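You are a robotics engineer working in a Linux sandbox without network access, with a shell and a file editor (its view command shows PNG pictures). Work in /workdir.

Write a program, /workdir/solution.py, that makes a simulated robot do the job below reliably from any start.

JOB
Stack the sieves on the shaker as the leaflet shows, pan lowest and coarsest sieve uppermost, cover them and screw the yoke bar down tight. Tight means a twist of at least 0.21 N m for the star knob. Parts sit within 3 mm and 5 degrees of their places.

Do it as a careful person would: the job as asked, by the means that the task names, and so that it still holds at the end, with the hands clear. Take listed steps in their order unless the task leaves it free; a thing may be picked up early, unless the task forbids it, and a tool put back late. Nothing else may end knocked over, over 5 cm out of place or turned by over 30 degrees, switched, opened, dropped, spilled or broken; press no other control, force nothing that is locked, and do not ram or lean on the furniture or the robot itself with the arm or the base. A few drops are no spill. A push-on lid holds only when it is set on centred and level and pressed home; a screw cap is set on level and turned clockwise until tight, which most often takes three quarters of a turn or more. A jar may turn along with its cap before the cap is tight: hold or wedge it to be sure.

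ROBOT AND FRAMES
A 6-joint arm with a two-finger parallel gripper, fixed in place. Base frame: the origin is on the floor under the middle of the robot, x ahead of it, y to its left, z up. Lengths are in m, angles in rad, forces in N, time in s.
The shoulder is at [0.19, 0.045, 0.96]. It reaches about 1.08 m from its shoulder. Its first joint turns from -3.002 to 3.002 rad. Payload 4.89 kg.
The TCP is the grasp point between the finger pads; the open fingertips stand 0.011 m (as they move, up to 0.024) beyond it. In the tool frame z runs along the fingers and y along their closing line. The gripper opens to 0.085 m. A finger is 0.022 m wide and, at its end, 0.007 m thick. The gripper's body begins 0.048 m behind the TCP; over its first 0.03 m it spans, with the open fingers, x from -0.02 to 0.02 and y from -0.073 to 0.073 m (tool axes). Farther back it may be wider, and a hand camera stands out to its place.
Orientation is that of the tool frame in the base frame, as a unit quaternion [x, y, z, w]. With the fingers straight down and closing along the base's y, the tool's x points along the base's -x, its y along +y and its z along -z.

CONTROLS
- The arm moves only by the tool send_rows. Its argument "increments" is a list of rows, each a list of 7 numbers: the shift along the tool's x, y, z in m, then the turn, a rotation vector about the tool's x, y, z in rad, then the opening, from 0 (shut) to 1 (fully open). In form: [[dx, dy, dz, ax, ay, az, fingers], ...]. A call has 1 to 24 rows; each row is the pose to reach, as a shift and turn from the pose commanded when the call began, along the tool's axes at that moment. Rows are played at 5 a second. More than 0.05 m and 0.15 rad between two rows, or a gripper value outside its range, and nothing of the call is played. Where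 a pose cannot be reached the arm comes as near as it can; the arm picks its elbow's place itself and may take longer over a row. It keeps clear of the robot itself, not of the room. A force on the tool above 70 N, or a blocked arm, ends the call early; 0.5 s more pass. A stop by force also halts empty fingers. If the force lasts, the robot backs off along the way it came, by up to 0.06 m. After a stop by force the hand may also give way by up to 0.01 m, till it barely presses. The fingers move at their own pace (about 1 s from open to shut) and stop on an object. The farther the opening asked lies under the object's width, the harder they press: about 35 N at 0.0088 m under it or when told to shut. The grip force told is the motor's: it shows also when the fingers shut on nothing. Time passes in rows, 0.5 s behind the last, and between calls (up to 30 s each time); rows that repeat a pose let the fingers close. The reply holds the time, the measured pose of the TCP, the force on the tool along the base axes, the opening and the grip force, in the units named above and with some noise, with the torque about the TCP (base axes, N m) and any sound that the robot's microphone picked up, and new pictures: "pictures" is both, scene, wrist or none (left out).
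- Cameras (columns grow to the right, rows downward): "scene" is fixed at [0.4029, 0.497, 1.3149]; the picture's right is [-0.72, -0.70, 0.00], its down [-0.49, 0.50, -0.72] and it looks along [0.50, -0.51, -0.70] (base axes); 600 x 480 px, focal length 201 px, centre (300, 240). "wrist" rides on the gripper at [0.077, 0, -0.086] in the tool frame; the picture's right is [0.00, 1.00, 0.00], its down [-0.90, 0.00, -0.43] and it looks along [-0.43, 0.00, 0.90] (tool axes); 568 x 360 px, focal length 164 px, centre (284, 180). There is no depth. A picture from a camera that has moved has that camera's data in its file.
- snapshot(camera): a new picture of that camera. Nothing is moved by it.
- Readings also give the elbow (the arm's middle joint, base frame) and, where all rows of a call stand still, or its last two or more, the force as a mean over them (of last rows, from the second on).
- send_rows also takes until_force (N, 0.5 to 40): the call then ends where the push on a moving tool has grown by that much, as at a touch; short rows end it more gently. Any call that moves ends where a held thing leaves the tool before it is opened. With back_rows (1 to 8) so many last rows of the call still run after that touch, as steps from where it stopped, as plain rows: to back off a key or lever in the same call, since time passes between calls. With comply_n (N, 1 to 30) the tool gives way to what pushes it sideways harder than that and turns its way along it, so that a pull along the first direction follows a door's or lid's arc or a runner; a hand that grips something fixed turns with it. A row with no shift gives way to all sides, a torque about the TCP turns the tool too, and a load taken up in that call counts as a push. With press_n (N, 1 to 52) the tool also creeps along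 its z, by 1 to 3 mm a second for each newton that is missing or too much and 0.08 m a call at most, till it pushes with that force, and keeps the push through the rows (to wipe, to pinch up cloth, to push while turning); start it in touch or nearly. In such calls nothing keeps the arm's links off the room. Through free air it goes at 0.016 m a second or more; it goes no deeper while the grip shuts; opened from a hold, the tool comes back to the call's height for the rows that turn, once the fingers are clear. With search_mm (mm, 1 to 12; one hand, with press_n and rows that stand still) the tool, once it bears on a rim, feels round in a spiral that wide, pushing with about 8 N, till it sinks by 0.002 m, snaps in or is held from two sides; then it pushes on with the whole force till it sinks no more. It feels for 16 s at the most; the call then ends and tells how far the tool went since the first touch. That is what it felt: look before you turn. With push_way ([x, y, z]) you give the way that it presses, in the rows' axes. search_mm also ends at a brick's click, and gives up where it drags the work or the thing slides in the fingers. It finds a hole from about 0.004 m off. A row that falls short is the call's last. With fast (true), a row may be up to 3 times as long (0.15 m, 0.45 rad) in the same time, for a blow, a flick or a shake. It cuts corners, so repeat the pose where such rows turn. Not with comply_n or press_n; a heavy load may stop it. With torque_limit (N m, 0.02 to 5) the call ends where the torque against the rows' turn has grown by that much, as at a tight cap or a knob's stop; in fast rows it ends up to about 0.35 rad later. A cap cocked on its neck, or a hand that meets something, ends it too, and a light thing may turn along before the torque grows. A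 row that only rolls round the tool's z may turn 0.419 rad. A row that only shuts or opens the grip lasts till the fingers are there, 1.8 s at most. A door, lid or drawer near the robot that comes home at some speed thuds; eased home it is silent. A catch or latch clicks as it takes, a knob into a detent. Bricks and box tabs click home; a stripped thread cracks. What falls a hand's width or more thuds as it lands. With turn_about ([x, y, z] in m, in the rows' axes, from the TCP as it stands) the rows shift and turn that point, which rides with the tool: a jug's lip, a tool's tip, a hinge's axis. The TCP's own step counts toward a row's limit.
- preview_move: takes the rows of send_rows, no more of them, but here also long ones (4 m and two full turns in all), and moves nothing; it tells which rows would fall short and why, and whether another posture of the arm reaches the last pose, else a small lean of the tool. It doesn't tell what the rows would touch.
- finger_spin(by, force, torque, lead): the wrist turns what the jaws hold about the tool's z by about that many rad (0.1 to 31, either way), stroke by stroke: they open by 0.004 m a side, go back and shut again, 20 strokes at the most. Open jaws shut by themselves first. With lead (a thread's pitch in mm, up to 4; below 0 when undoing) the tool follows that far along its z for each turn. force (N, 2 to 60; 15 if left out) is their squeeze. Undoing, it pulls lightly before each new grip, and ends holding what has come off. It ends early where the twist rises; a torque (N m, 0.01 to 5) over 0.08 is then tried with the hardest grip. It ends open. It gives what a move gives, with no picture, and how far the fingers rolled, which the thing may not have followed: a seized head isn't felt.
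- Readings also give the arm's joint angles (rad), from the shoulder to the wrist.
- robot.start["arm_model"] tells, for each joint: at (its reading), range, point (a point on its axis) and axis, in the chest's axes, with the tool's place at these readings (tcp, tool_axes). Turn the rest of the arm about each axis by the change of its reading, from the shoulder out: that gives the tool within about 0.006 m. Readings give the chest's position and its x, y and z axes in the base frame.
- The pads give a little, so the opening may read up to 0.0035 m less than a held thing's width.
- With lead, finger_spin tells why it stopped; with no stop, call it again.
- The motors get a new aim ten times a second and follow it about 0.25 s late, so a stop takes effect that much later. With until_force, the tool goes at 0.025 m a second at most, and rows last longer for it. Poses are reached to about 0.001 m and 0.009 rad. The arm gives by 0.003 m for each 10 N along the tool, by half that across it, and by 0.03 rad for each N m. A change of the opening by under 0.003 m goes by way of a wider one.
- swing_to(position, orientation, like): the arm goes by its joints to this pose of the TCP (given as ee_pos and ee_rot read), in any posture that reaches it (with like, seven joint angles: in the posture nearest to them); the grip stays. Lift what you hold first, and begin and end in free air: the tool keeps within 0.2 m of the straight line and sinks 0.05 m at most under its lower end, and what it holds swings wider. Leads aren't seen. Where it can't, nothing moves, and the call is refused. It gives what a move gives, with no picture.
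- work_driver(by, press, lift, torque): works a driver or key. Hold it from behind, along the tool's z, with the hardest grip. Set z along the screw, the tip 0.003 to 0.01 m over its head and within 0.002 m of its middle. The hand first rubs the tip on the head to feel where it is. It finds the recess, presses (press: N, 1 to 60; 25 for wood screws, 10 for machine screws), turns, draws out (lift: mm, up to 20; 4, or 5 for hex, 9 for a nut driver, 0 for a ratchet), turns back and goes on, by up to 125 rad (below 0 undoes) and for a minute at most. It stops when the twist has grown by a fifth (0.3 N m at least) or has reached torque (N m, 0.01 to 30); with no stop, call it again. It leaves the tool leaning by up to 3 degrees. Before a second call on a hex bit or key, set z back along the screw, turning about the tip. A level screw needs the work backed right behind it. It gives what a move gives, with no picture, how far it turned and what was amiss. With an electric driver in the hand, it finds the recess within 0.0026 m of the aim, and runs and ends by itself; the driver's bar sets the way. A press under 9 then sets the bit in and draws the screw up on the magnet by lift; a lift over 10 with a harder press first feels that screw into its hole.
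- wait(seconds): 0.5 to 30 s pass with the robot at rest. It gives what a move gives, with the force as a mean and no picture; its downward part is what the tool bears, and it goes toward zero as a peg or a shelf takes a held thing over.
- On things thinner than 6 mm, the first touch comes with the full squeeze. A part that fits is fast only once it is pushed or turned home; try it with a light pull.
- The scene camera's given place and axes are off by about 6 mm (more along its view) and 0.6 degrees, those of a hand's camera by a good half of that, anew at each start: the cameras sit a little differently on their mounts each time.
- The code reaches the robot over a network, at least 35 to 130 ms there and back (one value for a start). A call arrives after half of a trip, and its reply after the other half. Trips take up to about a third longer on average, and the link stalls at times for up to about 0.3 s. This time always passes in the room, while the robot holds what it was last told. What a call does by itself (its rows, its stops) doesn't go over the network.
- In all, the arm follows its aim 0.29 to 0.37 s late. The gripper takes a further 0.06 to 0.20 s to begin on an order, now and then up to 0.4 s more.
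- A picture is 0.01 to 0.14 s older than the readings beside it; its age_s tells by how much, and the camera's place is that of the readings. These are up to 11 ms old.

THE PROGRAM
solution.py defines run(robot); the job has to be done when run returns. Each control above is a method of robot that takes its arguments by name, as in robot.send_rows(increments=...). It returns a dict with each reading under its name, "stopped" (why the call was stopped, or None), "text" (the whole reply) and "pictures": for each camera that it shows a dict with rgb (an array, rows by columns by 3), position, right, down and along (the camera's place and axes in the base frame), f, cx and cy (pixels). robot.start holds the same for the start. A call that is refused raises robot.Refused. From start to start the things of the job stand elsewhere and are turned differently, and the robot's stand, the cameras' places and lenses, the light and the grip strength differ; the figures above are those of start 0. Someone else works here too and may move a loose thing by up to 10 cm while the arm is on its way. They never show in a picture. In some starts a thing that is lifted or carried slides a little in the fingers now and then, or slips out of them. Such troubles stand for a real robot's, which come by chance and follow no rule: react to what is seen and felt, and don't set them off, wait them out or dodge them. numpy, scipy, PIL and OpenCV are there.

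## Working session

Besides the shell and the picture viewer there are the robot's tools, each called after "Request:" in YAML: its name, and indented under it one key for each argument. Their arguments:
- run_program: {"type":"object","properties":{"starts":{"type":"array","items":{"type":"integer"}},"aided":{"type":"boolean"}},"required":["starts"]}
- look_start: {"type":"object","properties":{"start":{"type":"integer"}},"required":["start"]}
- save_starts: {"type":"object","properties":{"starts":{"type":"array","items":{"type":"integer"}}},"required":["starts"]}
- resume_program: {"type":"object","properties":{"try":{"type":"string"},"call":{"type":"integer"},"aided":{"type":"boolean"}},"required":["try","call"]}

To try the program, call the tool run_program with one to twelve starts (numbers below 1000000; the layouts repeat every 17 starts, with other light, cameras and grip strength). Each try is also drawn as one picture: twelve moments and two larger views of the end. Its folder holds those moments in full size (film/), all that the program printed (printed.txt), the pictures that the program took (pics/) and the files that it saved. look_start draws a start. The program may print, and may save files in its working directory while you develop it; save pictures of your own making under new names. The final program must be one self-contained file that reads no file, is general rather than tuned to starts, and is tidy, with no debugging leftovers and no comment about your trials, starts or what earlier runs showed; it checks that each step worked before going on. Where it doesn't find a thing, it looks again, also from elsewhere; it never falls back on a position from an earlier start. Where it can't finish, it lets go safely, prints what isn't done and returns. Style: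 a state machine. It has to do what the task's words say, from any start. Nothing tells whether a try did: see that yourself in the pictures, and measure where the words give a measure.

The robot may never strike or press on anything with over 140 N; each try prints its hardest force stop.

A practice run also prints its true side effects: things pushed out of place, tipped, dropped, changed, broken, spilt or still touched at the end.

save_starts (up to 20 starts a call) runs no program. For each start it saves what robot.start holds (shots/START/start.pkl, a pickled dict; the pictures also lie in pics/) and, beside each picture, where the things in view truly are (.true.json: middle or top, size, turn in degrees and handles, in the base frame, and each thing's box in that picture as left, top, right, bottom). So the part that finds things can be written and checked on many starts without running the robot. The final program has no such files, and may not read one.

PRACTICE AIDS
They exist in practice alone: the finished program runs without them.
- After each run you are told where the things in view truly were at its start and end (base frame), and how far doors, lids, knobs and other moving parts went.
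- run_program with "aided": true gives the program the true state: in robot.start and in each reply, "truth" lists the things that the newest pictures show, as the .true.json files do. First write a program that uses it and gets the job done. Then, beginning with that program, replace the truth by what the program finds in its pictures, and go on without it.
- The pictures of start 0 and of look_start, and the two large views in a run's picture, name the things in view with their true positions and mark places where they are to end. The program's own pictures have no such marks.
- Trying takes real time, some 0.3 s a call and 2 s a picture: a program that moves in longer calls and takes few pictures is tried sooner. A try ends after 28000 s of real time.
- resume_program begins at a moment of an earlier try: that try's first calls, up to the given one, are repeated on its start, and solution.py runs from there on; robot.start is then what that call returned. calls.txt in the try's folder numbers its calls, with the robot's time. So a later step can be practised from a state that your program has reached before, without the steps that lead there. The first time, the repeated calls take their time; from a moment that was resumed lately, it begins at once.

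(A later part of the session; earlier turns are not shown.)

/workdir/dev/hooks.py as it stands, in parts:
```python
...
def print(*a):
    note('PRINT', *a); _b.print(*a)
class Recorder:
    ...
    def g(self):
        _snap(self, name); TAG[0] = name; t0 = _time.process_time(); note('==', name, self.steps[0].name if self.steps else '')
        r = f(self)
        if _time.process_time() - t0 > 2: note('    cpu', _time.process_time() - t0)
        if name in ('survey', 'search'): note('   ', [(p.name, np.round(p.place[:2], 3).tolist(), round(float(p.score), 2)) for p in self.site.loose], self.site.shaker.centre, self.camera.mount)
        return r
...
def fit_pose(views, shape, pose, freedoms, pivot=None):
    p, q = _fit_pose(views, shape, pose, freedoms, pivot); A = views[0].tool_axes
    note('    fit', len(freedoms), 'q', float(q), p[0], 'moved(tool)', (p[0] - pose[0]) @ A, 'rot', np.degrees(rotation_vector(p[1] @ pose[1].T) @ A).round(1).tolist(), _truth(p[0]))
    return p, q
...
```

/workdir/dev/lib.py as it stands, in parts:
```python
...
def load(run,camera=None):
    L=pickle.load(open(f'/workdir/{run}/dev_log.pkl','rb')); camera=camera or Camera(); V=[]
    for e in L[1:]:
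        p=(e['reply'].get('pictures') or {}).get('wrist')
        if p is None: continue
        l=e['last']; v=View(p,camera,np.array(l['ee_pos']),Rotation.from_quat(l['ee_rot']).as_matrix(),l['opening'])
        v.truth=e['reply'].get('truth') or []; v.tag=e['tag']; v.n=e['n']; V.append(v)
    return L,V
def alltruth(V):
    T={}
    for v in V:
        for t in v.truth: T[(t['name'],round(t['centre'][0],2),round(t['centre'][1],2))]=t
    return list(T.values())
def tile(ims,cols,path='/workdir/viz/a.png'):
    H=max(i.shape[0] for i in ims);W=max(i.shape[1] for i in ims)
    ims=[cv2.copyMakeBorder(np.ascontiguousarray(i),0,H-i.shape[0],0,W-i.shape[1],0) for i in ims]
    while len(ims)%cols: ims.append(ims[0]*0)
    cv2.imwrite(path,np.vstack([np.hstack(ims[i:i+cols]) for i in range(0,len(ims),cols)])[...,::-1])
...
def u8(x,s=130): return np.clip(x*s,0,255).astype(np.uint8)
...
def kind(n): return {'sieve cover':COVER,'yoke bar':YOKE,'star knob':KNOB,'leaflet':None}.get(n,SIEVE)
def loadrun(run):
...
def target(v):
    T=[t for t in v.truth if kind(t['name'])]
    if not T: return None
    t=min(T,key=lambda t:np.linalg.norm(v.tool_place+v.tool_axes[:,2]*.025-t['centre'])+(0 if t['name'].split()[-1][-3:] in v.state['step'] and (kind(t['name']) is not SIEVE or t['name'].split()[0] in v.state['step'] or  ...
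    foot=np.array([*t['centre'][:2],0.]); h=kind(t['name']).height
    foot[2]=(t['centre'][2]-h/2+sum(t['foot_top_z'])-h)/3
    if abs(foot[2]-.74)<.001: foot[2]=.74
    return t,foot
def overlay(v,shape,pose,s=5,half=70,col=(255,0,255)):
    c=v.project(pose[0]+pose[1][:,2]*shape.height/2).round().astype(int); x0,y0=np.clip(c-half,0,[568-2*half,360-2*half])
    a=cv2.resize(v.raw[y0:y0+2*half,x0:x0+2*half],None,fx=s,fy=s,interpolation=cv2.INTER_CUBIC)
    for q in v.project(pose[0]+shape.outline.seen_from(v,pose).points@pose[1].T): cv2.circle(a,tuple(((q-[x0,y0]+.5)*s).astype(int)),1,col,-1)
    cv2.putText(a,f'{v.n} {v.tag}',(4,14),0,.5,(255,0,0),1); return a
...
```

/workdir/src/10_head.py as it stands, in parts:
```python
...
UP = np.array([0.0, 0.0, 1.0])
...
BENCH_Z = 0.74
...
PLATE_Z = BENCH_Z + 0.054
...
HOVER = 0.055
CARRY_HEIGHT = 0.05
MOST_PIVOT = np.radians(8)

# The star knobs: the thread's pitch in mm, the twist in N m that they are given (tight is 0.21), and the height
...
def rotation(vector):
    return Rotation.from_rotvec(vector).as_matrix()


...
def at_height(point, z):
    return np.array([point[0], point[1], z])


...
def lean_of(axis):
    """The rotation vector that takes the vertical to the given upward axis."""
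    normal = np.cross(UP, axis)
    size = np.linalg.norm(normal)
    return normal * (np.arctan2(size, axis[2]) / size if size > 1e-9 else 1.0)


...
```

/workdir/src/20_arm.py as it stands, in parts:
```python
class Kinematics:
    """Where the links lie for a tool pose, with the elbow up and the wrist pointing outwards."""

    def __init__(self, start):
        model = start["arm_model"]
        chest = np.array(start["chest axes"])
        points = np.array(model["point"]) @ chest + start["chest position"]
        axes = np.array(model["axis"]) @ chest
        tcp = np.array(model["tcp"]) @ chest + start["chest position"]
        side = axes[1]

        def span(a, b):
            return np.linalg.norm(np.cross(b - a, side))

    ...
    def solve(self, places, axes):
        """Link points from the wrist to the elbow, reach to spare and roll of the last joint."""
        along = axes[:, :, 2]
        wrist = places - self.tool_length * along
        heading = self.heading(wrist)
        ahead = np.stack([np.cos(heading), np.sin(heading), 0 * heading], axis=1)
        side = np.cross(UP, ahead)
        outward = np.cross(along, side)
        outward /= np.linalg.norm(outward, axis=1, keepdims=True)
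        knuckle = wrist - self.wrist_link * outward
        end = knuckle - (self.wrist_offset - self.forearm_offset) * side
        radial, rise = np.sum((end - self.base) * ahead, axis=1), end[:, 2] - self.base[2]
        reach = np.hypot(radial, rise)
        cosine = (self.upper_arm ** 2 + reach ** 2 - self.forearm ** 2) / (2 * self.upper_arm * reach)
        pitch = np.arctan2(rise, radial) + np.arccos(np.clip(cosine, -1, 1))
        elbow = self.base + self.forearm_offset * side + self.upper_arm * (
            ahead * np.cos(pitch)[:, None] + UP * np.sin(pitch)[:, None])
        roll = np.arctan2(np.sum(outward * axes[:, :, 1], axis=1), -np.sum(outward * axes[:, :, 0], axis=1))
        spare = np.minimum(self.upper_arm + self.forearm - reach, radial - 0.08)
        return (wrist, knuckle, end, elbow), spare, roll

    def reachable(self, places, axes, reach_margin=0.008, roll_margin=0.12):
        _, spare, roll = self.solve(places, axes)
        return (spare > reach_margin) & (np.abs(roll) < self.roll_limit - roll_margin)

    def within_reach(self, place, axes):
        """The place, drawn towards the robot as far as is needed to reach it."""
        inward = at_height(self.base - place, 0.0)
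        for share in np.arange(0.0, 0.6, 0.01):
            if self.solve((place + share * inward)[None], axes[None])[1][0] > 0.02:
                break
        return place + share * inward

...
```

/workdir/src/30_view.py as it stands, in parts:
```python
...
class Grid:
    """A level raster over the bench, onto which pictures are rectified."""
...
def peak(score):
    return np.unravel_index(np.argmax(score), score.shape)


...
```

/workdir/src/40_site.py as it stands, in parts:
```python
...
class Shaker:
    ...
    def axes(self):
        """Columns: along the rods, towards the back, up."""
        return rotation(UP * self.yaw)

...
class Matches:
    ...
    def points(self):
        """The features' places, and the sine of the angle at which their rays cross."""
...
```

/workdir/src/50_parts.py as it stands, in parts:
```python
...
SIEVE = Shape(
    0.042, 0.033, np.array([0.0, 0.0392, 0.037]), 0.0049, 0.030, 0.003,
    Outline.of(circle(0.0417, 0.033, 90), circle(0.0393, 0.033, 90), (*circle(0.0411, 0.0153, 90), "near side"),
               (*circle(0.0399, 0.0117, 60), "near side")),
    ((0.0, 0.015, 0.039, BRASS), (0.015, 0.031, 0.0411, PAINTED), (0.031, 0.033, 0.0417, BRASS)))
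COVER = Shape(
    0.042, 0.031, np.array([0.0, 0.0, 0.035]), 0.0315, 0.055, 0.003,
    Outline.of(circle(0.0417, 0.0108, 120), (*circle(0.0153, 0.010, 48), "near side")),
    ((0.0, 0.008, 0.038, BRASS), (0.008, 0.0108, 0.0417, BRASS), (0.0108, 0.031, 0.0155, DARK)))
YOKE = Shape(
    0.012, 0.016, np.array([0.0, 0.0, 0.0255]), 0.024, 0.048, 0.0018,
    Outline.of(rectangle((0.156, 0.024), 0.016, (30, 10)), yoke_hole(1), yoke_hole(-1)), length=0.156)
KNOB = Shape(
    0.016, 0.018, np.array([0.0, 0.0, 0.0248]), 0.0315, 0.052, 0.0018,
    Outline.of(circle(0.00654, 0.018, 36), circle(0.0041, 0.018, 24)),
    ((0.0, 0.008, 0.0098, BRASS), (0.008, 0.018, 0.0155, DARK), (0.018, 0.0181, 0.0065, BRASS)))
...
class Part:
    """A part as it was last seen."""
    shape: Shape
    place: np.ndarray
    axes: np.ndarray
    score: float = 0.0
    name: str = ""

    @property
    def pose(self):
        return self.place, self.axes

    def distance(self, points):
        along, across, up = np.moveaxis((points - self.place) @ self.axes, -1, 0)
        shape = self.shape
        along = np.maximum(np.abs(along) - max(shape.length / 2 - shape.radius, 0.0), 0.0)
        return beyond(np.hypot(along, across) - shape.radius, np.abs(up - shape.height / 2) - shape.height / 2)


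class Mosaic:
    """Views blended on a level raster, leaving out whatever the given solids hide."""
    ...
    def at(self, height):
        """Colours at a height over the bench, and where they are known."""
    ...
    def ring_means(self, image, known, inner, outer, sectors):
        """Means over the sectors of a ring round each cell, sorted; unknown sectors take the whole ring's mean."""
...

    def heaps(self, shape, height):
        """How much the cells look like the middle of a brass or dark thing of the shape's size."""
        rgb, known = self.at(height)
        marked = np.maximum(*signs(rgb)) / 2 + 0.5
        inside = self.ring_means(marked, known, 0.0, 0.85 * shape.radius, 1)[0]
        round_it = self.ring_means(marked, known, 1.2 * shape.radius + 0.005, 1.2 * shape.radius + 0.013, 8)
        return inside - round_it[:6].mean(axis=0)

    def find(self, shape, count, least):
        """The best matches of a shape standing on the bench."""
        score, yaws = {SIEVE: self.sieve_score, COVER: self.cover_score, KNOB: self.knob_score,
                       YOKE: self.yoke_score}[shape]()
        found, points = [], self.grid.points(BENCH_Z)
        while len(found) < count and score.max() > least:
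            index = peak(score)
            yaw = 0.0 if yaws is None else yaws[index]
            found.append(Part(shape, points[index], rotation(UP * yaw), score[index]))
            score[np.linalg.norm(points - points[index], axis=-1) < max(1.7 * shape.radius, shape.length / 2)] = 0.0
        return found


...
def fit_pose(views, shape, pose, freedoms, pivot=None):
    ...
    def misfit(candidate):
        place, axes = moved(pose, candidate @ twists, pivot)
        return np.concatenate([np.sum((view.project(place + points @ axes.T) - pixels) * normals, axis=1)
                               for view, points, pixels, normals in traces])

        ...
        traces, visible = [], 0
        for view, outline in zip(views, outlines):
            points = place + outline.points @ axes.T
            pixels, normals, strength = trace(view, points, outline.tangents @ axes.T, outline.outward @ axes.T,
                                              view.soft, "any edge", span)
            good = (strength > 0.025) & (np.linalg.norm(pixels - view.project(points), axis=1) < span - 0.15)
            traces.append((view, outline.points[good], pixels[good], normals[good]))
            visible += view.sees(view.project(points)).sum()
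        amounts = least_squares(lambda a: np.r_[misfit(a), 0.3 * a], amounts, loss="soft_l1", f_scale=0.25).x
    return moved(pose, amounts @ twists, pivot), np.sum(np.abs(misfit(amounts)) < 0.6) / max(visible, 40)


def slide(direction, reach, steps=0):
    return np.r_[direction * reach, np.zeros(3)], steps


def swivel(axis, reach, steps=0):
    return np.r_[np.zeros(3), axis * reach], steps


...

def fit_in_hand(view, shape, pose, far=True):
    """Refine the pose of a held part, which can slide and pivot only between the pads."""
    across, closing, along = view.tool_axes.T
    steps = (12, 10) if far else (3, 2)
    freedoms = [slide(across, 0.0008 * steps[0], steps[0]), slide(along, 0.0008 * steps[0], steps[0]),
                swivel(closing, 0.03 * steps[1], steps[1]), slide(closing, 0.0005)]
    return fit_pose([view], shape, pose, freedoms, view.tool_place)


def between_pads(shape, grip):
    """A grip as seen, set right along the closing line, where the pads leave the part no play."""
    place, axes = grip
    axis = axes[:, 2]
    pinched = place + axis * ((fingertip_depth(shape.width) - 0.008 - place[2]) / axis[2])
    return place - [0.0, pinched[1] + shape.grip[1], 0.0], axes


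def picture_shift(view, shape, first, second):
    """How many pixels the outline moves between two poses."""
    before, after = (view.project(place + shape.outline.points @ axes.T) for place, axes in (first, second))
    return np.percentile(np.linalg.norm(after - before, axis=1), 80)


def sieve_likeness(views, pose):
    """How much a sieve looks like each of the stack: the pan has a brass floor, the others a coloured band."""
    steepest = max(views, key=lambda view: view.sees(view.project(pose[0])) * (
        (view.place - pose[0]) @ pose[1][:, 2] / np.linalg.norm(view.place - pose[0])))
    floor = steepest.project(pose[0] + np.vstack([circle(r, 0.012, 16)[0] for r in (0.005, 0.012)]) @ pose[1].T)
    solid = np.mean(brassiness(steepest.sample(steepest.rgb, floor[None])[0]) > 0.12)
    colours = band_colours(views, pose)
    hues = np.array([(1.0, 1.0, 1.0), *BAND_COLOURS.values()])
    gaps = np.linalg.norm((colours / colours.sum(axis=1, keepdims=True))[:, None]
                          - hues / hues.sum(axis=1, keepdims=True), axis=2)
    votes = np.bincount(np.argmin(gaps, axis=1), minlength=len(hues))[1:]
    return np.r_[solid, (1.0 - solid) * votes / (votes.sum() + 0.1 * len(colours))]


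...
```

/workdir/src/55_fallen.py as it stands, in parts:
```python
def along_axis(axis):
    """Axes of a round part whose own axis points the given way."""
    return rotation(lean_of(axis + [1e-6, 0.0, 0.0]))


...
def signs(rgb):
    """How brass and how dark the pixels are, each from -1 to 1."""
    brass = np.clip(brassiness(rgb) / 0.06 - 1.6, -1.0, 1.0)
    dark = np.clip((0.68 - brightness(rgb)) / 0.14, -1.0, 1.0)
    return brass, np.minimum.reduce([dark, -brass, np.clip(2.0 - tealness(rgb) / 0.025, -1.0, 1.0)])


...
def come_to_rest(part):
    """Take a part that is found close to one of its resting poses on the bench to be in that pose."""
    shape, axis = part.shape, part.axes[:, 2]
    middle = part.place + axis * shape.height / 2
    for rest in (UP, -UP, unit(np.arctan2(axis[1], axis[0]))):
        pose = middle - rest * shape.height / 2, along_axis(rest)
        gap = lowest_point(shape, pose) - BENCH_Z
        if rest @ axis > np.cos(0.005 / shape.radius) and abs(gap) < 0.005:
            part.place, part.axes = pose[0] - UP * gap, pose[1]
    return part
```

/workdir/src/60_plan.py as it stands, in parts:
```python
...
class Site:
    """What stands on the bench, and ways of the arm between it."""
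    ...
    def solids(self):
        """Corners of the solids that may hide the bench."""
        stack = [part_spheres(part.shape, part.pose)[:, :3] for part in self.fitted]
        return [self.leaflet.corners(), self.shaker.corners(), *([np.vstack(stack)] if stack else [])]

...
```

```bash
cd /workdir && for s in 5 6 7 8 9 10 11 12 13 14 15 16; do echo -n "$s: "; grep -A3 "== grasp" runs/020_start$s/dev_log.txt | grep "fit 2" | sed -E 's/.*q ([0-9.]+).*d=\[([^ ]+) ([^ ]+).*/\1 \2 \3/' | awk '{printf "%.2f(%.1f,%.1f) ",$1,$2*1000,$3*1000}'; echo; done
cat > dev/t4.py <<'E'
exec(open('/workdir/dev/lib.py').read())
L,V,sh,lf=loadrun('runs/020_start5'); ims=[]
for v in V:
    if v.n in (25,29,33,94):
        t,foot=target(v); ims.append(overlay(v,SIEVE,(foot,np.eye(3)),s=3,half=100))
tile(ims,2); print(V[0].camera.grey,V[0].focal)
E
python3 dev/t4.py
```

```text
5: 0.62(0.1,2.4) 0.63(0.4,2.5) 
6: 0.79(-0.5,1.5) 0.74(-2.0,0.5) 0.97(-0.7,1.5) 0.66(-1.5,-0.1) 0.84(-1.5,0.4) 0.75(-0.8,-1.0) 1.00(-1.8,0.6) 1.00(-1.7,0.3) 
7: 0.93(-0.8,0.6) 0.80(-1.4,-0.1) 0.89(-0.5,1.0) 0.83(-1.5,-0.0) 0.95(-0.6,1.3) 0.92(-1.1,0.2) 1.00(-1.2,0.1) 1.00(-1.4,-0.4) 
8: 0.93(0.2,-0.7) 0.79(0.2,-0.1) 0.91(-0.5,0.2) 0.70(0.2,-0.2) 0.78(-0.5,-0.1) 0.89(0.2,0.2) 0.98(0.9,-0.3) 1.00(-0.0,0.5) 
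9: 0.74(0.7,0.8) 0.82(0.1,0.3) 0.90(0.5,0.5) 0.74(0.4,0.5) 0.89(1.2,0.8) 0.91(1.1,0.0) 1.00(0.6,0.0) 1.00(0.9,0.2) 1.00(0.8,0.5) 
10: 0.33(-4.2,1.2) 0.60(-0.6,2.2) 0.65(0.4,0.8) 0.54(-0.8,0.7) 0.62(-0.0,1.0) 0.51(0.1,0.4) 0.68(0.6,1.3) 0.65(-0.3,0.1) 1.00(-1.4,0.6) 1.00(0.0,-0.2) 1.00(-0.2,-0.1) 
11: 0.79(-0.4,1.7) 0.70(-1.5,0.8) 0.66(-2.1,0.7) 0.78(-1.1,1.2) 0.81(-1.3,0.7) 0.56(-2.0,0.9) 0.81(-1.4,1.4) 0.64(-0.7,-0.5) 0.00(46.4,-32.2) 1.00(-0.5,0.2) 1.00(-1.5,0.1) 1.00(-1.8,-0.5) 
12: 0.87(0.1,0.6) 0.89(-0.2,1.2) 0.90(0.0,0.7) 0.70(-0.1,0.4) 0.88(-0.4,0.5) 0.99(-0.0,0.5) 1.00(0.0,0.3) 0.55(6.3,1.0) 0.98(-0.1,1.0) 1.00(-0.6,1.4) 
13: 0.66(0.3,1.9) 0.60(-0.6,1.2) 0.69(0.3,1.6) 0.66(-0.8,1.0) 0.66(-0.4,1.0) 0.54(-0.2,0.3) 1.00(1.0,-0.1) 1.00(-0.2,-0.1) 1.00(-0.2,-0.6) 
14: 0.47(-0.3,3.4) 0.58(-1.2,1.6) 0.67(1.8,1.0) 0.64(-1.0,0.6) 0.60(-0.7,-0.6) 0.79(0.6,0.6) 0.97(-1.3,0.7) 0.95(-0.5,-0.6) 
15: 0.80(-0.3,1.4) 0.58(-0.4,0.3) 0.84(-0.3,0.1) 0.68(-1.3,-0.4) 0.84(-0.3,1.2) 0.79(-0.2,0.3) 1.00(0.3,-0.7) 
16: 0.88(1.1,-0.2) 0.87(0.3,0.6) 0.91(0.8,0.6) 0.65(-0.1,-0.1) 0.97(1.0,0.2) 0.96(0.1,-0.2) 1.00(1.2,-0.6) 1.00(-0.1,0.1) 1.00(0.6,0.1) 
[128. 126. 120.] 163.8
```

View /workdir/viz/a.png

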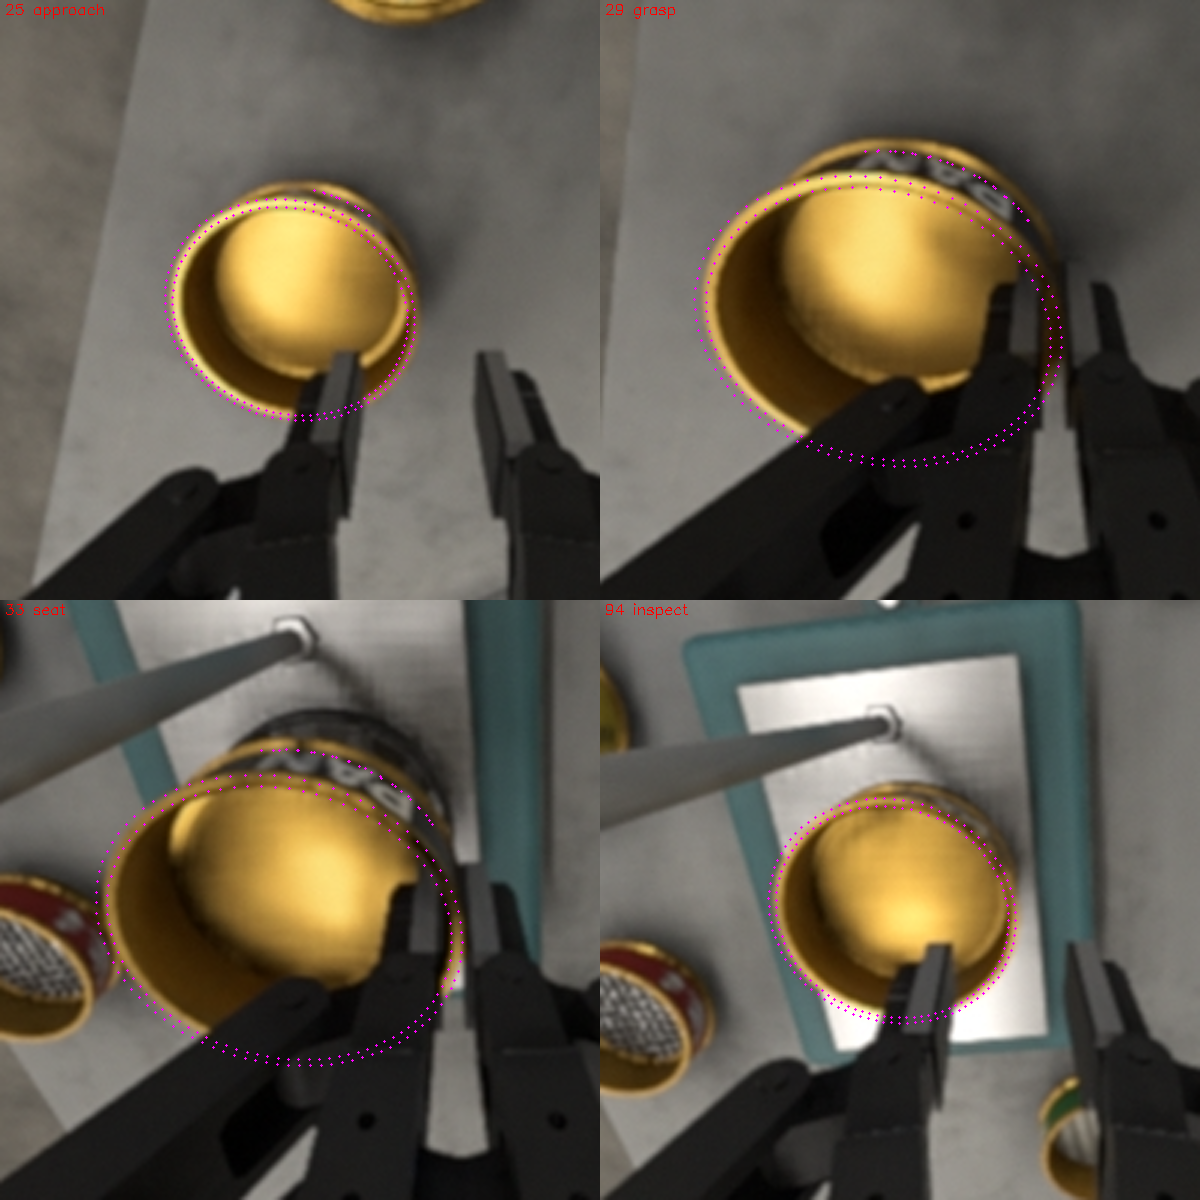

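```bash
cd /workdir && cat > dev/t5.py <<'E'
exec(open('/workdir/dev/lib.py').read())
for s in range(5,17):
    L,V,sh,lf=loadrun(f'runs/020_start{s}'); out={}
    for v in V:
        if v.tag not in ('approach','grasp'): continue
        tg=target(v)
        if not tg: continue
        t,foot=tg; shape=kind(t['name'])
        if shape is YOKE or np.linalg.norm((v.tool_place-foot)[:2])>.06 or abs(foot[2]-.74)>1e-4 or v.tool_axes[2,2]>-.99: continue
        fr=[slide(a,.004,4) for a in np.eye(3)[:2]]+[slide(UP,.005,5)]
        (p,_),q=fit_pose([v],shape,(foot,np.eye(3)),fr)
        out.setdefault((v.tag[0],'S' if shape is SIEVE else 'C' if shape is COVER else 'K'),[]).append(np.r_[(p-foot)@v.tool_axes*1e3,q])
    print(s,' '.join(f"{k[0]}{k[1]} {np.mean(o,0).round(1).tolist()} sd{np.std(o,0)[2]:.1f}" for k,o in out.items() if k[1]=='S'),'| gK',np.mean(out.get(('g','K'),[[0]*4]),0).round(1).tolist())
E
python3 dev/t5.py
```

```text
5 aS [-0.3, 1.2, 3.5, 0.6] sd0.0 gS [-0.2, 0.8, 2.4, 0.8] sd0.1 | gK [0.0, 0.0, 0.0, 0.0]
6 aS [0.6, 0.6, 0.9, 0.9] sd0.1 gS [0.9, 0.5, 0.7, 0.9] sd0.1 | gK [1.2, 0.4, 0.7, 1.0]
7 aS [0.7, 0.3, 0.9, 0.9] sd0.2 gS [0.9, 0.2, 0.5, 0.9] sd0.1 | gK [0.7, 0.4, 0.7, 1.0]
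8 aS [0.1, -0.1, -0.4, 0.9] sd0.1 gS [0.2, 0.2, -0.4, 0.8] sd0.2 | gK [-0.5, -0.2, 0.1, 1.0]
9 aS [-0.8, -0.0, 0.8, 0.8] sd0.2 gS [-0.9, 0.0, 0.5, 0.8] sd0.1 | gK [-1.0, -0.2, 0.2, 1.0]
10 aS [-0.5, -0.0, 2.0, 0.9] sd0.2 gS [-0.5, -0.4, 1.9, 0.8] sd0.3 | gK [-0.7, -0.1, 1.1, 1.0]
11 aS [0.5, 0.2, 1.6, 0.8] sd0.2 gS [0.7, 0.5, 1.4, 0.8] sd0.1 | gK [0.6, 0.8, 1.1, 1.0]
12 aS [0.2, 0.6, -0.1, 0.9] sd0.1 gS [0.1, 0.7, -0.1, 0.9] sd0.2 | gK [0.0, 1.2, 0.1, 1.0]
13 aS [-1.2, 0.6, 2.1, 0.9] sd0.1 gS [-0.7, 0.2, 1.9, 0.8] sd0.2 | gK [-1.1, -0.4, 2.0, 1.0]
14 aS [-0.4, -0.2, 3.0, 0.8] sd0.7 gS [-0.2, 0.1, 2.0, 0.8] sd0.3 | gK [0.6, 0.1, 0.5, 1.0]
15 aS [0.2, -0.2, 1.4, 0.9] sd0.2 gS [0.2, -0.1, 1.2, 0.8] sd0.2 | gK [0.0, 0.0, 0.0, 0.0]
16 aS [-0.7, -0.0, 0.7, 0.9] sd0.2 gS [-0.5, 0.3, 0.4, 0.9] sd0.1 | gK [-0.3, 0.1, 0.1, 1.0]
```

```bash
cd /workdir && for s in 6 7 8 9 10 11 12 13 14 15 16; do grep -B1 "grip SLID" runs/020_start$s/dev_log.txt | grep -v "^--" | sed -E "s/^ *([0-9]+) t= *[0-9.]+ +/$s:\1 /; s/\[0\.[0-9]+ -?0\.[0-9]+ [01]\.[0-9]+\] moved/moved/" | awk '/fit/{sub(/truth.*/,"");printf "%s",$0;next}{$1="";print}' | cut -c1-220; done; grep -h "grip same" runs/020*/dev_log.txt | wc -l; grep -A12 "== seat star knob" runs/020_start13/dev_log.txt | head -40 | cut -c1-200
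```

```text
6:52 fit 4 q 0.811 moved(tool) [-0.0001 -0.0007 0.0001] rot [-0.0, 0.2, 0.0]  grip SLID [1.4, -39.9, 36.2] [-0.5, 0.2] truth dust sieve d=[-0.0011 0.0005 -0.0004] tilt 0
6:91 fit 4 q 0.826 moved(tool) [0.0010 -0.0005 -0.0003] rot [0.0, 1.4, -0.0]  grip SLID [1.3, -39.7, 35.4] [-1.5, -0.0] truth grit sieve d=[-0.0014 0.0014 0.0011] tilt 0
6:129 fit 4 q 0.792 moved(tool) [0.0003 -0.0007 -0.0009] rot [0.0, 1.2, -0.0]  grip SLID [1.0, -0.7, 34.0] [-1.2, 0.0] truth sieve cover d=[-0.0011 0.0000 0.0007] tilt 0
6:167 fit 4 q 1.000 moved(tool) [-0.0000 -0.0005 -0.0007] rot [-0.0, 0.2, -0.0]  grip SLID [0.8, -0.5, 23.6] [-0.3, 0.0] truth star knob d=[-0.0018 -0.0001 0.0002] tilt 0
7:159 fit 4 q 0.849 moved(tool) [-0.0005 -0.0007 0.0003] rot [0.0, 0.1, -0.0]  grip SLID [0.7, -0.7, 27.0] [-0.2, 0.1] truth yoke bar d=[-0.0006 -0.0006 0.0000] tilt 0
8:111 fit 4 q 0.840 moved(tool) [0.0003 -0.0003 0.0012] rot [-0.0, 0.0, -0.0]  grip SLID [0.8, -39.6, 38.4] [-0.2, 0.2] truth gravel sieve d=[0.0004 -0.0002 -0.0003] tilt 0
8:149 fit 4 q 0.694 moved(tool) [0.0001 -0.0000 0.0016] rot [0.0, -0.4, -0.0]  grip SLID [-1.1, -0.0, 26.7] [0.3, -0.1] truth yoke bar d=[0.0007 -0.0000 -0.0004] tilt 0
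9:34 fit 4 q 0.824 moved(tool) [0.0005 0.0009 0.0007] rot [-0.0, 0.3, 0.0]  grip SLID [0.6, -38.3, 38.3] [-0.0, 0.1] truth catch pan d=[0.0006 0.0010 -0.0008] tilt 0
9:53 fit 4 q 0.850 moved(tool) [0.0006 0.0009 0.0001] rot [-0.0, 0.5, 0.0]  grip SLID [-0.4, -38.2, 35.9] [-0.4, -0.2] truth dust sieve d=[0.0014 0.0007 0.0002] tilt 0
9:72 fit 4 q 0.858 moved(tool) [0.0002 0.0003 0.0014] rot [-0.0, 0.1, -0.0]  grip SLID [-1.2, -38.9, 37.7] [-0.1, 0.1] truth sand sieve d=[0.0003 -0.0006 -0.0013] tilt 0
9:92 fit 4 q 0.838 moved(tool) [0.0003 0.0011 0.0000] rot [-0.0, 0.1, -0.0]  grip SLID [0.0, -38.1, 36.8] [-0.1, 0.1] truth grit sieve d=[0.0011 -0.0000 -0.0003] tilt 0
9:111 fit 4 q 0.833 moved(tool) [-0.0002 -0.0006 0.0010] rot [-0.0, -0.1, -0.0]  grip SLID [-0.8, -39.7, 37.0] [0.0, -0.1] truth gravel sieve d=[0.0005 -0.0012 -0.0005] tilt 0
9:162 fit 4 q 0.810 moved(tool) [0.0001 -0.0001 -0.0015] rot [0.0, 0.7, 0.0]  grip SLID [-0.4, -0.1, 23.8] [-0.9, -0.2] truth yoke bar d=[-0.0001 0.0001 0.0009] tilt 0
10:55 fit 4 q 0.817 moved(tool) [-0.0041 -0.0020 0.0023] rot [0.0, -4.0, 0.0]  grip SLID [-3.8, -41.3, 38.9] [3.6, 0.1] truth catch pan d=[0.0010 -0.0046 -0.0023] tilt 0
10:84 fit 4 q 0.839 moved(tool) [0.0005 0.0011 -0.0008] rot [-0.0, 0.2, -0.0]  grip SLID [0.9, -38.0, 37.3] [-0.1, -0.1] truth dust sieve d=[0.0001 0.0010 0.0006] tilt 0
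10:103 fit 4 q 0.816 moved(tool) [0.0005 0.0007 -0.0002] rot [-0.0, 0.4, -0.0]  grip SLID [0.6, -38.4, 37.1] [-0.3, -0.1] truth sand sieve d=[0.0005 0.0005 0.0002] tilt 0
10:122 fit 4 q 0.760 moved(tool) [0.0006 0.0013 -0.0004] rot [0.0, 0.8, 0.0]  grip SLID [0.2, -37.9, 35.5] [-0.9, -0.0] truth grit sieve d=[0.0013 0.0013 0.0008] tilt 0
11:33 fit 4 q 0.836 moved(tool) [-0.0003 -0.0004 0.0067] rot [0.0, 0.2, -0.0]  grip SLID [-0.1, -39.6, 43.8] [0.0, -0.0] truth catch pan d=[-0.0012 0.0008 -0.0006] tilt 0
11:66 fit 4 q 0.854 moved(tool) [0.0003 -0.0007 -0.0000] rot [-0.0, 0.3, -0.0]  grip SLID [1.2, -39.9, 35.0] [-0.3, -0.1] truth dust sieve d=[-0.0011 0.0010 0.0002] tilt 0
11:95 fit 4 q 0.860 moved(tool) [-0.0014 -0.0008 0.0018] rot [-0.0, 0.3, 0.0]  grip SLID [-0.4, -40.0, 38.5] [-0.3, -0.1] truth sand sieve d=[-0.0015 -0.0001 0.0004] tilt 0
11:114 fit 4 q 0.772 moved(tool) [-0.0008 -0.0007 0.0116] rot [0.0, 0.6, 0.0]  grip SLID [0.9, -39.9, 47.5] [-0.7, -0.0] truth grit sieve d=[-0.0011 0.0001 -0.0002] tilt 0
11:132 fit 4 q 0.800 moved(tool) [-0.0003 -0.0008 -0.0001] rot [0.0, 0.0, -0.0]  grip SLID [1.0, -40.0, 36.5] [-0.1, -0.0] truth gravel sieve d=[-0.0015 -0.0001 -0.0002] tilt 0
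11:151 fit 4 q 0.851 moved(tool) [0.0007 -0.0006 -0.0005] rot [0.0, -0.4, -0.0]  grip SLID [0.2, -0.6, 35.1] [0.5, 0.0] truth sieve cover d=[-0.0020 0.0004 0.0009] tilt 0
11:181 fit 4 q 0.787 moved(tool) [0.0007 -0.0003 -0.0001] rot [-0.0, 0.3, 0.0]  grip SLID [0.6, -0.3, 25.4] [-0.3, 0.0] truth yoke bar d=[-0.0001 -0.0001 0.0000] tilt 0
11:187 fit 4 q 0.813 moved(tool) [-0.0006 0.0002 0.0005] rot [0.0, 0.0, 0.0]  grip SLID [-0.0, -0.1, 25.9] [-0.3, -0.0] truth yoke bar d=[0.0003 0.0001 -0.0005] tilt 3
12:91 fit 4 q 0.790 moved(tool) [0.0015 -0.0006 0.0001] rot [0.0, 1.1, 0.0]  grip SLID [1.1, -39.8, 37.4] [-1.4, 0.0] truth grit sieve d=[-0.0009 0.0009 0.0006] tilt 0
12:129 fit 4 q 0.911 moved(tool) [0.0008 0.0002 0.0004] rot [0.0, -0.8, -0.0]  grip SLID [1.3, 0.1, 34.8] [0.8, 0.1] truth sieve cover d=[-0.0004 0.0007 0.0006] tilt 0
13:33 fit 4 q 0.748 moved(tool) [0.0000 -0.0005 0.0013] rot [-0.0, -0.1, 0.0]  grip SLID [0.2, -39.8, 38.2] [0.0, 0.2] truth catch pan d=[-0.0004 -0.0003 -0.0012] tilt 0
13:52 fit 4 q 0.752 moved(tool) [-0.0002 -0.0000 0.0011] rot [-0.0, -0.1, -0.0]  grip SLID [-0.0, -39.2, 38.1] [0.1, -0.0] truth dust sieve d=[0.0001 -0.0002 -0.0013] tilt 0
13:71 fit 4 q 0.802 moved(tool) [0.0006 -0.0002 0.0010] rot [0.0, 0.4, -0.0]  grip SLID [-0.4, -39.4, 37.0] [-0.3, 0.2] truth sand sieve d=[-0.0000 0.0007 -0.0006] tilt 1
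13:90 fit 4 q 0.752 moved(tool) [0.0012 0.0006 0.0002] rot [-0.0, 0.5, 0.0]  grip SLID [0.3, -38.6, 38.4] [-0.8, 0.0] truth grit sieve d=[0.0006 0.0013 0.0003] tilt 0
13:109 fit 4 q 0.826 moved(tool) [0.0002 -0.0001 0.0064] rot [0.0, -1.0, -0.0]  grip SLID [0.3, -39.3, 42.7] [0.9, -0.0] truth gravel sieve d=[0.0004 -0.0003 -0.0014] tilt 0
13:168 fit 4 q 0.767 moved(tool) [-0.0268 0.0001 0.0228] rot [-0.0, -23.3, -0.0]  grip SLID [-24.9, 0.1, 48.8] [22.7, 0.0] truth star knob d=[0.0246 0.0001 -0.0233] tilt 0
14:33 fit 4 q 0.762 moved(tool) [-0.0020 -0.0014 -0.0001] rot [-0.0, -0.1, 0.0]  grip SLID [-0.3, -40.6, 36.5] [0.1, 0.1] truth catch pan d=[-0.0016 -0.0006 -0.0004] tilt 0
14:90 fit 4 q 0.758 moved(tool) [0.0004 0.0011 -0.0006] rot [-0.0, 0.3, -0.0]  grip SLID [0.6, -38.1, 35.9] [-0.0, 0.1] truth grit sieve d=[0.0004 0.0016 0.0002] tilt 0
14:135 fit 4 q 0.880 moved(tool) [-0.0006 0.0005 0.0003] rot [0.0, -0.3, -0.0]  grip SLID [0.0, -38.6, 37.3] [0.2, -0.2] truth gravel sieve d=[-0.0001 -0.0001 0.0000] tilt 0
14:154 fit 4 q 0.798 moved(tool) [-0.0002 -0.0006 0.0007] rot [-0.0, 0.2, 0.0]  grip SLID [-0.5, -0.6, 35.2] [-0.1, -0.1] truth sieve cover d=[-0.0006 -0.0008 -0.0012] tilt 0
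14:173 fit 4 q 0.785 moved(tool) [0.0005 0.0007 0.0003] rot [-0.0, 0.2, -0.0]  grip SLID [0.6, 0.7, 26.1] [-0.0, 0.1] truth yoke bar d=[0.0004 0.0003 0.0002] tilt 0
14:192 fit 4 q 1.000 moved(tool) [0.0000 0.0000 0.0033] rot [-0.0, 0.3, 0.0]  grip SLID [1.5, 0.0, 26.8] [-0.7, -0.1] truth star knob d=[-0.0005 -0.0001 -0.0006] tilt 0
15:53 fit 4 q 0.817 moved(tool) [0.0008 0.0011 -0.0005] rot [0.0, 0.5, -0.0]  grip SLID [1.5, -38.1, 36.6] [-0.5, 0.1] truth dust sieve d=[0.0007 0.0014 0.0007] tilt 0
15:72 fit 4 q 0.829 moved(tool) [0.0004 0.0010 0.0000] rot [-0.0, 0.0, -0.0]  grip SLID [1.3, -38.2, 37.4] [0.2, 0.0] truth sand sieve d=[0.0007 0.0009 0.0002] tilt 0
15:95 fit 4 q 0.817 moved(tool) [0.0012 0.0011 -0.0010] rot [-0.0, 1.1, -0.0]  grip SLID [1.8, -38.1, 35.6] [-1.0, -0.1] truth grit sieve d=[0.0003 0.0022 0.0012] tilt 0
15:114 fit 4 q 0.884 moved(tool) [-0.0004 -0.0007 0.0013] rot [0.0, -0.3, 0.0]  grip SLID [-1.1, -40.0, 37.5] [0.4, 0.2] truth gravel sieve d=[-0.0002 -0.0001 -0.0015] tilt 1
16:34 fit 4 q 0.852 moved(tool) [-0.0000 0.0004 0.0010] rot [-0.0, -0.7, -0.0]  grip SLID [-1.2, -38.8, 37.8] [0.9, 0.0] truth catch pan d=[0.0004 -0.0015 -0.0006] tilt 0
16:92 fit 4 q 0.798 moved(tool) [0.0002 0.0005 0.0001] rot [0.0, 1.0, 0.0]  grip SLID [-0.4, -38.7, 37.4] [-1.1, 0.1] truth grit sieve d=[0.0006 -0.0003 0.0004] tilt 0
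63
 167 t= 379.8 == seat star knob
 168 t= 379.8     fit 4 q 0.767 [0.6024 0.1323 0.9742] moved(tool) [-0.0268 0.0001 0.0228] rot [-0.0, -23.3, -0.0] truth star knob d=[0.0274 -0.0007 -0.0248] tilt 0
 168 t= 379.8     grip SLID [-24.9, 0.1, 48.8] [22.7, 0.0] truth star knob d=[0.0246 0.0001 -0.0233] tilt 0
 168 t= 379.8 PRINT star knob: it has slid too far in the fingers
 168 t= 379.8 == set_down star knob
 174 t= 400.6 == approach star knob
 177 t= 405.8     fit 2 q 1.000 [0.3358 0.4462 0.7400] moved(tool) [0.0000 0.0004 -0.0000] rot [0.0, 0.0, 0.0] truth star knob d=[-0.0002 0.0002 0.0000] tilt 0
 180 t= 409.1     fit 2 q 1.000 [0.3359 0.4460 0.7400] moved(tool) [0.0001 -0.0001 0.0000] rot [0.0, 0.0, 0.0] truth star knob d=[-0.0001 0.0000 0.0000] tilt 0
 180 t= 409.1 == grasp star knob
 184 t= 414.9     fit 2 q 1.000 [0.3358 0.4449 0.7400] moved(tool) [0.0008 -0.0008 0.0000] rot [0.0, 0.0, 0.0] truth star knob d=[-0.0002 -0.0001 0.0000] tilt 0
 184 t= 414.9     fit 4 q 1.000 [0.3366 0.4456 0.7386] moved(tool) [-0.0011 -0.0000 0.0014] rot [-0.0, -0.0, 0.0] truth star knob d=[0.0006 0.0006 -0.0014] tilt 0
 185 t= 417.0 == carry star knob
 187 t= 427.3 == seat star knob
 188 t= 427.3     fit 4 q 1.000 [0.5756 0.1328 0.9957] moved(tool) [0.0001 0.0006 0.0001] rot [-0.0, 0.3, 0.0] truth star knob d=[0.0006 0.0008 -0.0013] tilt 0
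 188 t= 427.3     grip same [0.1, 0.0, 24.5] [0.0, 0.0] truth star knob d=[-0.0004 0.0003 0.0002] tilt 0
 190 t= 430.4     send_rows {'until_force': 2.5} stopped: stopped in row 6: touch sound: None [0.5750 0.1332 1.0026] 0.031 [-0.7, 0.9, 0.3] [0.04, -0.02, 0.04] 
 191 t= 433.4     press sank 0.100 foot-seat [1.6, 0.9, 4.0] F [-0.51, 0.02, 3.69]
 192 t= 436.5     press sank -0.100 foot-seat [1.7, 0.9, 4.1] F [-0.19, 0.03, 3.63]
 196 t= 440.5     fit 4 q 1.000 [0.5753 0.1364 0.9850] moved(tool) [-0.0001 0.0003 0.0003] rot [-0.0, 0.3, 0.0] truth star knob d=[0.0003 0.0004 -0.0020] tilt 0
 196 t= 440.5     grip same [0.1, 0.0, 24.5] [0.0, 0.0] truth star knob d=[-0.0009 0.0002 -0.0003] tilt 0
 198 t= 443.6     send_rows {'until_force': 2.5} stopped: stopped in row 7: touch sound: None [0.5733 0.1326 1.0013] 0.031 [-0.6, -0.6, 0.9] [-0.01, 0.01, -0.02] 
 199 t= 446.6     press sank 2.500 foot-seat [-1.1, -0.7, 0.3] F [-0.6, -1.19, 2.66]
 200 t= 449.7     press sank 0.000 foot-seat [-1.1, -0.7, 0.3] F [-0.26, -0.31, 3.79]
 202 t= 452.4     send_rows {'until_force': 5.0} stopped: stopped in row 5: touch sound: None [0.5724 0.1316 0.9988] 0.031 [0.9, -0.7, -0.1] [0.0, 0.02, -0.02] 
 203 t= 454.0     send_rows {'until_force': 5.0} stopped: stopped in row 5: touch sound: None [0.5724 0.1316 0.9988] 0.031 [-0.4, -0.3, 3.1] [-0.06, -0.01, 0.02] 
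--
 224 t= 657.4 == seat star knob
 225 t= 657.4     fit 4 q 1.000 [0.4871 0.2201 0.9951] moved(tool) [-0.0004 0.0004 0.0004] rot [-0.0, -0.9, -0.0] truth star knob d=[0.0011 0.0011 -0.0019] tilt 0
 225 t= 657.4     grip same [1.3, 0.0, 25.3] [0.0, -0.1] truth star knob d=[-0.0006 0.0005 0.0002] tilt 0
 227 t= 660.8     send_rows {'until_force': 2.5} stopped: stopped in row 8: touch sound: None [0.4868 0.2198 1.0014] 0.032 [-0.5, -0.7, 0.0] [-0.03, 0.0, -0.02] 
 228 t= 663.9     press sank 2.200 foot-seat [-0.7, -0.9, -0.1] F [-1.03, -0.58, 3.27]
 229 t= 666.9     press sank 0.000 foot-seat [-0.7, -0.9, -0.1] F [-0.69, -0.15, 3.85]
 231 t= 669.6     send_rows {'until_force': 5.0} stopped: stopped in row 5: touch sound: None [0.4863 0.2193 0.9992] 0.032 [0.1, 0.0, -0.9] [-0.02, -0.01, -0.01] 
 232 t= 671.4     send_rows {'until_force': 5.0} stopped: stopped in row 6: touch sound: None [0.4863 0.2193 0.9992] 0.032 [0.7, 1.3, -0.8] [0.02, 0.02, 0.0] 
 234 t= 674.7     press sank 0.000 foot-seat [-0.7, -0.9, -0.1] F [-0.16, -0.42, 3.97]
 234 t= 674.7 == screw star knob
 235 t= 694.7     finger_spin {'by': 5.0, 'force': 15.0, 'lead': 1.25} stopped:  sound: None [0.4850 0.2191 0.9985] 0.048 [-0.3, -0.5, -0.4] [0.02, -0.01, 0.0] fingers rolled: 4.992 | strokes: 3
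 237 t= 760.6     finger_spin {'by': 20.0, 'force': 15.0, 'torque': 0.32, 'lead': 1.25} stopped:  sound: None [0.4850 0.2196 1.0006] 0.048 [0.0, 0.2, 1.3] [-0.03, -0.01, -0.01] fingers rolled: 16.406 
 238 t= 824.8     finger_spin {'by': 20.0, 'force': 15.0, 'torque': 0.32, 'lead': 1.25} stopped:  sound: None [0.4850 0.2191 0.9981] 0.048 [0.1, -0.2, 0.5] [0.02, 0.0, 0.02] fingers rolled: 15.708 | s
```

```bash
cd /workdir && cat > dev/t6.py <<'E'
import sys,glob,pickle,numpy as np
for run in sorted(sum([glob.glob('/workdir/runs/'+p) for p in sys.argv[1:]],[])):
    L=pickle.load(open(run+'/dev_log.pkl','rb')); g=None
    for i,e in enumerate(L[1:],1):
        r=e['reply']
        if e['tag']=='grasp' and e['call']=='snapshot': g=e['last']; nm=e['state']['step']
        if 'left the tool' in (r.get('stopped') or ''):
            p=np.array(r['ee_pos']); q=np.array(g['ee_pos']); T=None
            for f in L[i:]:
                for t in f['reply'].get('truth') or []:
                    if T is None and nm.split()[-1][-3:] in t['name'] and (nm.split()[0] in t['name']) and np.linalg.norm(np.array(t['centre'][:2])-p[:2])<.25: T=t
            print(run[14:],e['n'],nm,e['tag'],'dt %.1f'%(r['clock']-g['clock']),'xy %.2f'%np.linalg.norm((p-q)[:2]),'dz %.2f'%(p-q)[2],T and ('fell at %.2f'%np.linalg.norm(np.array(T['centre'][:2])-q[:2]),T['centre'][2],T['tilt']))
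E
python3 dev/t6.py '018*' '020*'
```

```text
018_start0 32 pan grasp dt 2.1 xy 0.00 dz 0.05 ('fell at 0.04', 0.757, 0)
018_start0 194 yoke bar carry dt 7.3 xy 0.19 dz 0.05 ('fell at 0.11', 0.748, 0)
018_start0 208 yoke bar carry dt 5.0 xy 0.16 dz 0.05 ('fell at 0.08', 0.748, 0)
018_start0 240 star knob carry dt 4.9 xy 0.09 dz 0.05 ('fell at 0.05', 0.749, 180)
018_start2 87 grit sieve grasp dt 2.4 xy 0.00 dz 0.05 ('fell at 0.04', 0.757, 0)
018_start2 135 cover carry dt 5.1 xy 0.03 dz 0.20 ('fell at 0.01', 0.755, 0)
018_start2 168 yoke bar carry dt 5.0 xy 0.13 dz 0.05 ('fell at 0.06', 0.748, 0)
018_start2 227 star knob set_down dt 17.1 xy 0.01 dz 0.14 ('fell at 0.21', 0.749, 180)
018_start4 64 dust sieve carry dt 5.2 xy 0.00 dz 0.20 ('fell at 0.04', 0.757, 0)
018_start4 97 sand sieve carry dt 4.9 xy 0.00 dz 0.18 ('fell at 0.00', 0.757, 0)
020_start11 50 dust sieve carry dt 6.5 xy 0.00 dz 0.27 ('fell at 0.04', 0.757, 0)
020_start11 82 sand sieve grasp dt 2.6 xy 0.00 dz 0.05 ('fell at 0.04', 0.757, 0)
020_start11 169 yoke bar carry dt 11.2 xy 0.33 dz 0.26 ('fell at 0.34', 0.748, 0)
020_start12 147 yoke bar carry dt 10.3 xy 0.42 dz 0.25 ('fell at 0.41', 0.748, 0)
```

```bash
cd /workdir && python3 - <<'E'
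def sub(f,a,b,n=1):
    s=open(f).read(); assert a in s,(f,a); open(f,'w').write(s.replace(a,b) if n==0 else s.replace(a,b,n))
def between(f,a,b,new):
    s=open(f).read(); i=s.index(a); j=s.index(b,i) if b else len(s); open(f,'w').write(s[:i]+new+s[j:])
H='src/10_head.py'
sub(H,"CARRY_HEIGHT = 0.05\nMOST_PIVOT = np.radians(8)\n","CARRY_HEIGHT = 0.06\nMOST_PIVOT = np.radians(8)\nLEAST_PITCH, MOST_PITCH = np.radians([-30, 60])\n")
A='src/20_arm.py'
between(A,"        elbow = self.base + self.forearm_offset","    def reachable",'''        elbow = self.base + self.forearm_offset * side + self.upper_arm * (
            ahead * np.cos(pitch)[:, None] + UP * np.sin(pitch)[:, None])
        roll = np.arctan2(np.sum(outward * axes[:, :, 1], axis=1), -np.sum(outward * axes[:, :, 0], axis=1))
        spare = np.minimum.reduce([self.upper_arm + self.forearm - reach, reach - self.FOLDED_REACH,
                                   self.upper_arm * np.cos(pitch) + self.ROOM_BEHIND])
        return (wrist, knuckle, end, elbow), spare, roll

''')
sub(A,'''pointing outwards."""

''','''pointing outwards."""

    FOLDED_REACH, ROOM_BEHIND = 0.14, 0.121

''')
between(A,"    def within_reach","    def between",'''    def within_reach(self, place, axes):
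        """The place, moved towards the robot or away from it as far as is needed to reach it."""
        shares = np.array(sorted(np.arange(-60, 61) / 100, key=abs))
        places = place + np.outer(shares, at_height(place - self.base, 0.0))
        return places[np.argmax(self.solve(places, np.tile(axes, (len(places), 1, 1)))[1] > 0.02)]

''')
P='src/50_parts.py'
sub(P,'''    def distance(self, points):
        along, across, up''','''    @property
    def middle(self):
        return self.place + self.axes[:, 2] * self.shape.height / 2

    @property
    def standing(self):
        """Whether it stands upright on the bench."""
        return self.axes[2, 2] > 0.9999 and abs(self.place[2] - BENCH_Z) < 0.001

    def distance(self, points):
        along, across, up''')
sub(P,"amounts = least_squares(lambda a: np.r_[misfit(a), 0.3 * a], amounts, loss=\"soft_l1\", f_scale=0.25).x",
 "amounts = least_squares(lambda a: np.r_[misfit(a), 0.3 * a], amounts, bounds=(-1.5, 1.5),\n                                loss=\"soft_l1\", f_scale=0.25).x")
between(P,"def fit_in_hand","def between_pads",'''def fit_in_hand(view, shape, pose, pivoting):
    """Refine the pose of a held part, which may have slid along the fingers or even pivoted between the pads."""
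    across, closing, along = view.tool_axes.T
    freedoms = [slide(along, 0.014, 24), slide(closing, 0.001, 1)]
    if pivoting:
        freedoms += [slide(across, 0.008, 10), swivel(closing, 0.3, 8)]
    return fit_pose([view], shape, pose, freedoms, view.tool_place)


''')
between(P,"def picture_shift","def sieve_likeness","")
between(P,"    def heaps","    def find(",'''    def heaps(self, shape, height):
        """How much the cells look like the middle of a brass or dark thing of the shape's size."""
        rgb, known = self.at(height)
        marked = np.maximum(*signs(rgb)) / 2 + 0.5
        inside = self.ring_means(marked, known, 0.0, 0.85 * shape.radius, 1)[0]
        round_it = self.ring_means(marked, known, 1.2 * shape.radius + 0.005, 1.2 * shape.radius + 0.013, 8)
        return (inside - round_it[:6].mean(axis=0)) * known

''')
F='src/55_fallen.py'
sub(F,'''    """Axes of a round part whose own axis points the given way."""
    return rotation(lean_of(axis + [1e-6, 0.0, 0.0]))''','''    """Axes of a round part whose own axis points the given way; the second one is level."""
    return rotation(UP * np.arctan2(axis[1], axis[0])) @ rotation([0.0, np.arccos(np.clip(axis[2], -1, 1)), 0.0])''')
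sub(F,'''    shape, axis = part.shape, part.axes[:, 2]
    middle = part.place + axis * shape.height / 2
''','''    shape, axis, middle = part.shape, part.axes[:, 2], part.middle
''')
E
cat > dev/t7.py <<'E'
exec(open('/workdir/dev/lib.py').read())
# heaps on the search views of the runs with an upside-down knob
for run in ('runs/018_start0','runs/018_start2'):
    L,V,sh,lf=loadrun(run); S=[v for v in V if v.tag=='search']; T=alltruth(S[-7:])
    site=Site(None,sh,lf,[],[Part(SIEVE,at_height(sh.centre,PLATE_Z),np.eye(3)),Part(COVER,at_height(sh.centre,.919),np.eye(3)),Part(YOKE,at_height(sh.centre,.95),sh.axes)])
    print([(t['centre'],t['tilt']) for t in T if 'knob' in t['name']]); ims=[]
    for views in (S[-7:],S[-14:-7]):
      for h,sol in ((0.009,site.solids()),(0.06,site.solids()[::2])):
        t0=time.time(); M=Mosaic(views,Grid(sh.centre,.64,.002),sol); sc=M.heaps(KNOB,h); pts=M.grid.points(BENCH_Z); out=[]
        ims.append(u8(M.at(h)[0]))
        for _ in range(7):
            i=peak(sc); out.append((pts[i][:2].round(3).tolist(),round(float(sc[i]),2))); sc[np.linalg.norm(pts-pts[i],axis=-1)<.04]=0
        print(h,out,round(time.time()-t0,1))
tile(ims,2)
E
python3 dev/t7.py
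```

```text
[([0.421, 0.171, 0.749], 180), ([0.714, -0.01, 0.975], 0)]
0.009 [([1.266, -0.098], 0.94), ([0.428, 0.168], 0.91), ([1.114, -0.5], 0.8), ([1.144, -0.472], 0.8), ([0.368, -0.01], 0.73), ([0.17, -0.198], 0.69), ([0.088, -0.324], 0.67)] 1.6
0.06 [([1.262, -0.232], 0.8), ([0.626, 0.082], 0.76), ([0.22, 0.502], 0.74), ([0.408, -0.006], 0.74), ([0.236, 0.598], 0.7), ([0.238, -0.166], 0.69), ([1.192, -0.084], 0.68)] 1.5
0.009 [([0.428, 0.168], 0.93), ([0.172, -0.194], 0.82), ([0.356, -0.002], 0.78), ([1.31, -0.32], 0.76), ([0.162, 0.118], 0.73), ([1.078, -0.552], 0.71), ([1.3, -0.14], 0.68)] 1.7
0.06 [([0.434, -0.356], 0.78), ([0.7, -0.006], 0.76), ([0.636, 0.07], 0.71), ([1.048, -0.522], 0.71), ([0.194, 0.114], 0.69), ([0.24, -0.164], 0.69), ([0.272, 0.486], 0.66)] 1.5
[([0.58, 0.406, 0.749], 180), ([0.679, 0.026, 0.975], 0)]
0.009 [([0.581, 0.398], 0.96), ([1.071, -0.474], 0.85), ([0.351, 0.006], 0.8), ([1.115, -0.43], 0.77), ([1.229, -0.06], 0.75), ([0.093, -0.32], 0.71), ([1.157, 0.15], 0.7)] 1.8
0.06 [([0.607, 0.11], 0.91), ([0.591, 0.358], 0.84), ([0.387, 0.01], 0.82), ([0.201, 0.632], 0.78), ([0.183, 0.546], 0.77), ([0.139, 0.172], 0.75), ([1.223, -0.196], 0.73)] 1.8
0.009 [([0.581, 0.398], 0.96), ([0.337, 0.016], 0.82), ([0.165, -0.198], 0.77), ([1.275, -0.284], 0.74), ([1.051, -0.506], 0.68), ([0.721, 0.096], 0.68), ([0.657, 0.162], 0.66)] 1.7
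0.06 [([0.607, 0.108], 0.88), ([0.665, 0.032], 0.85), ([0.593, 0.36], 0.82), ([0.675, 0.67], 0.72), ([0.611, 0.71], 0.71), ([0.361, 0.022], 0.71), ([1.015, -0.492], 0.69)] 1.7
```

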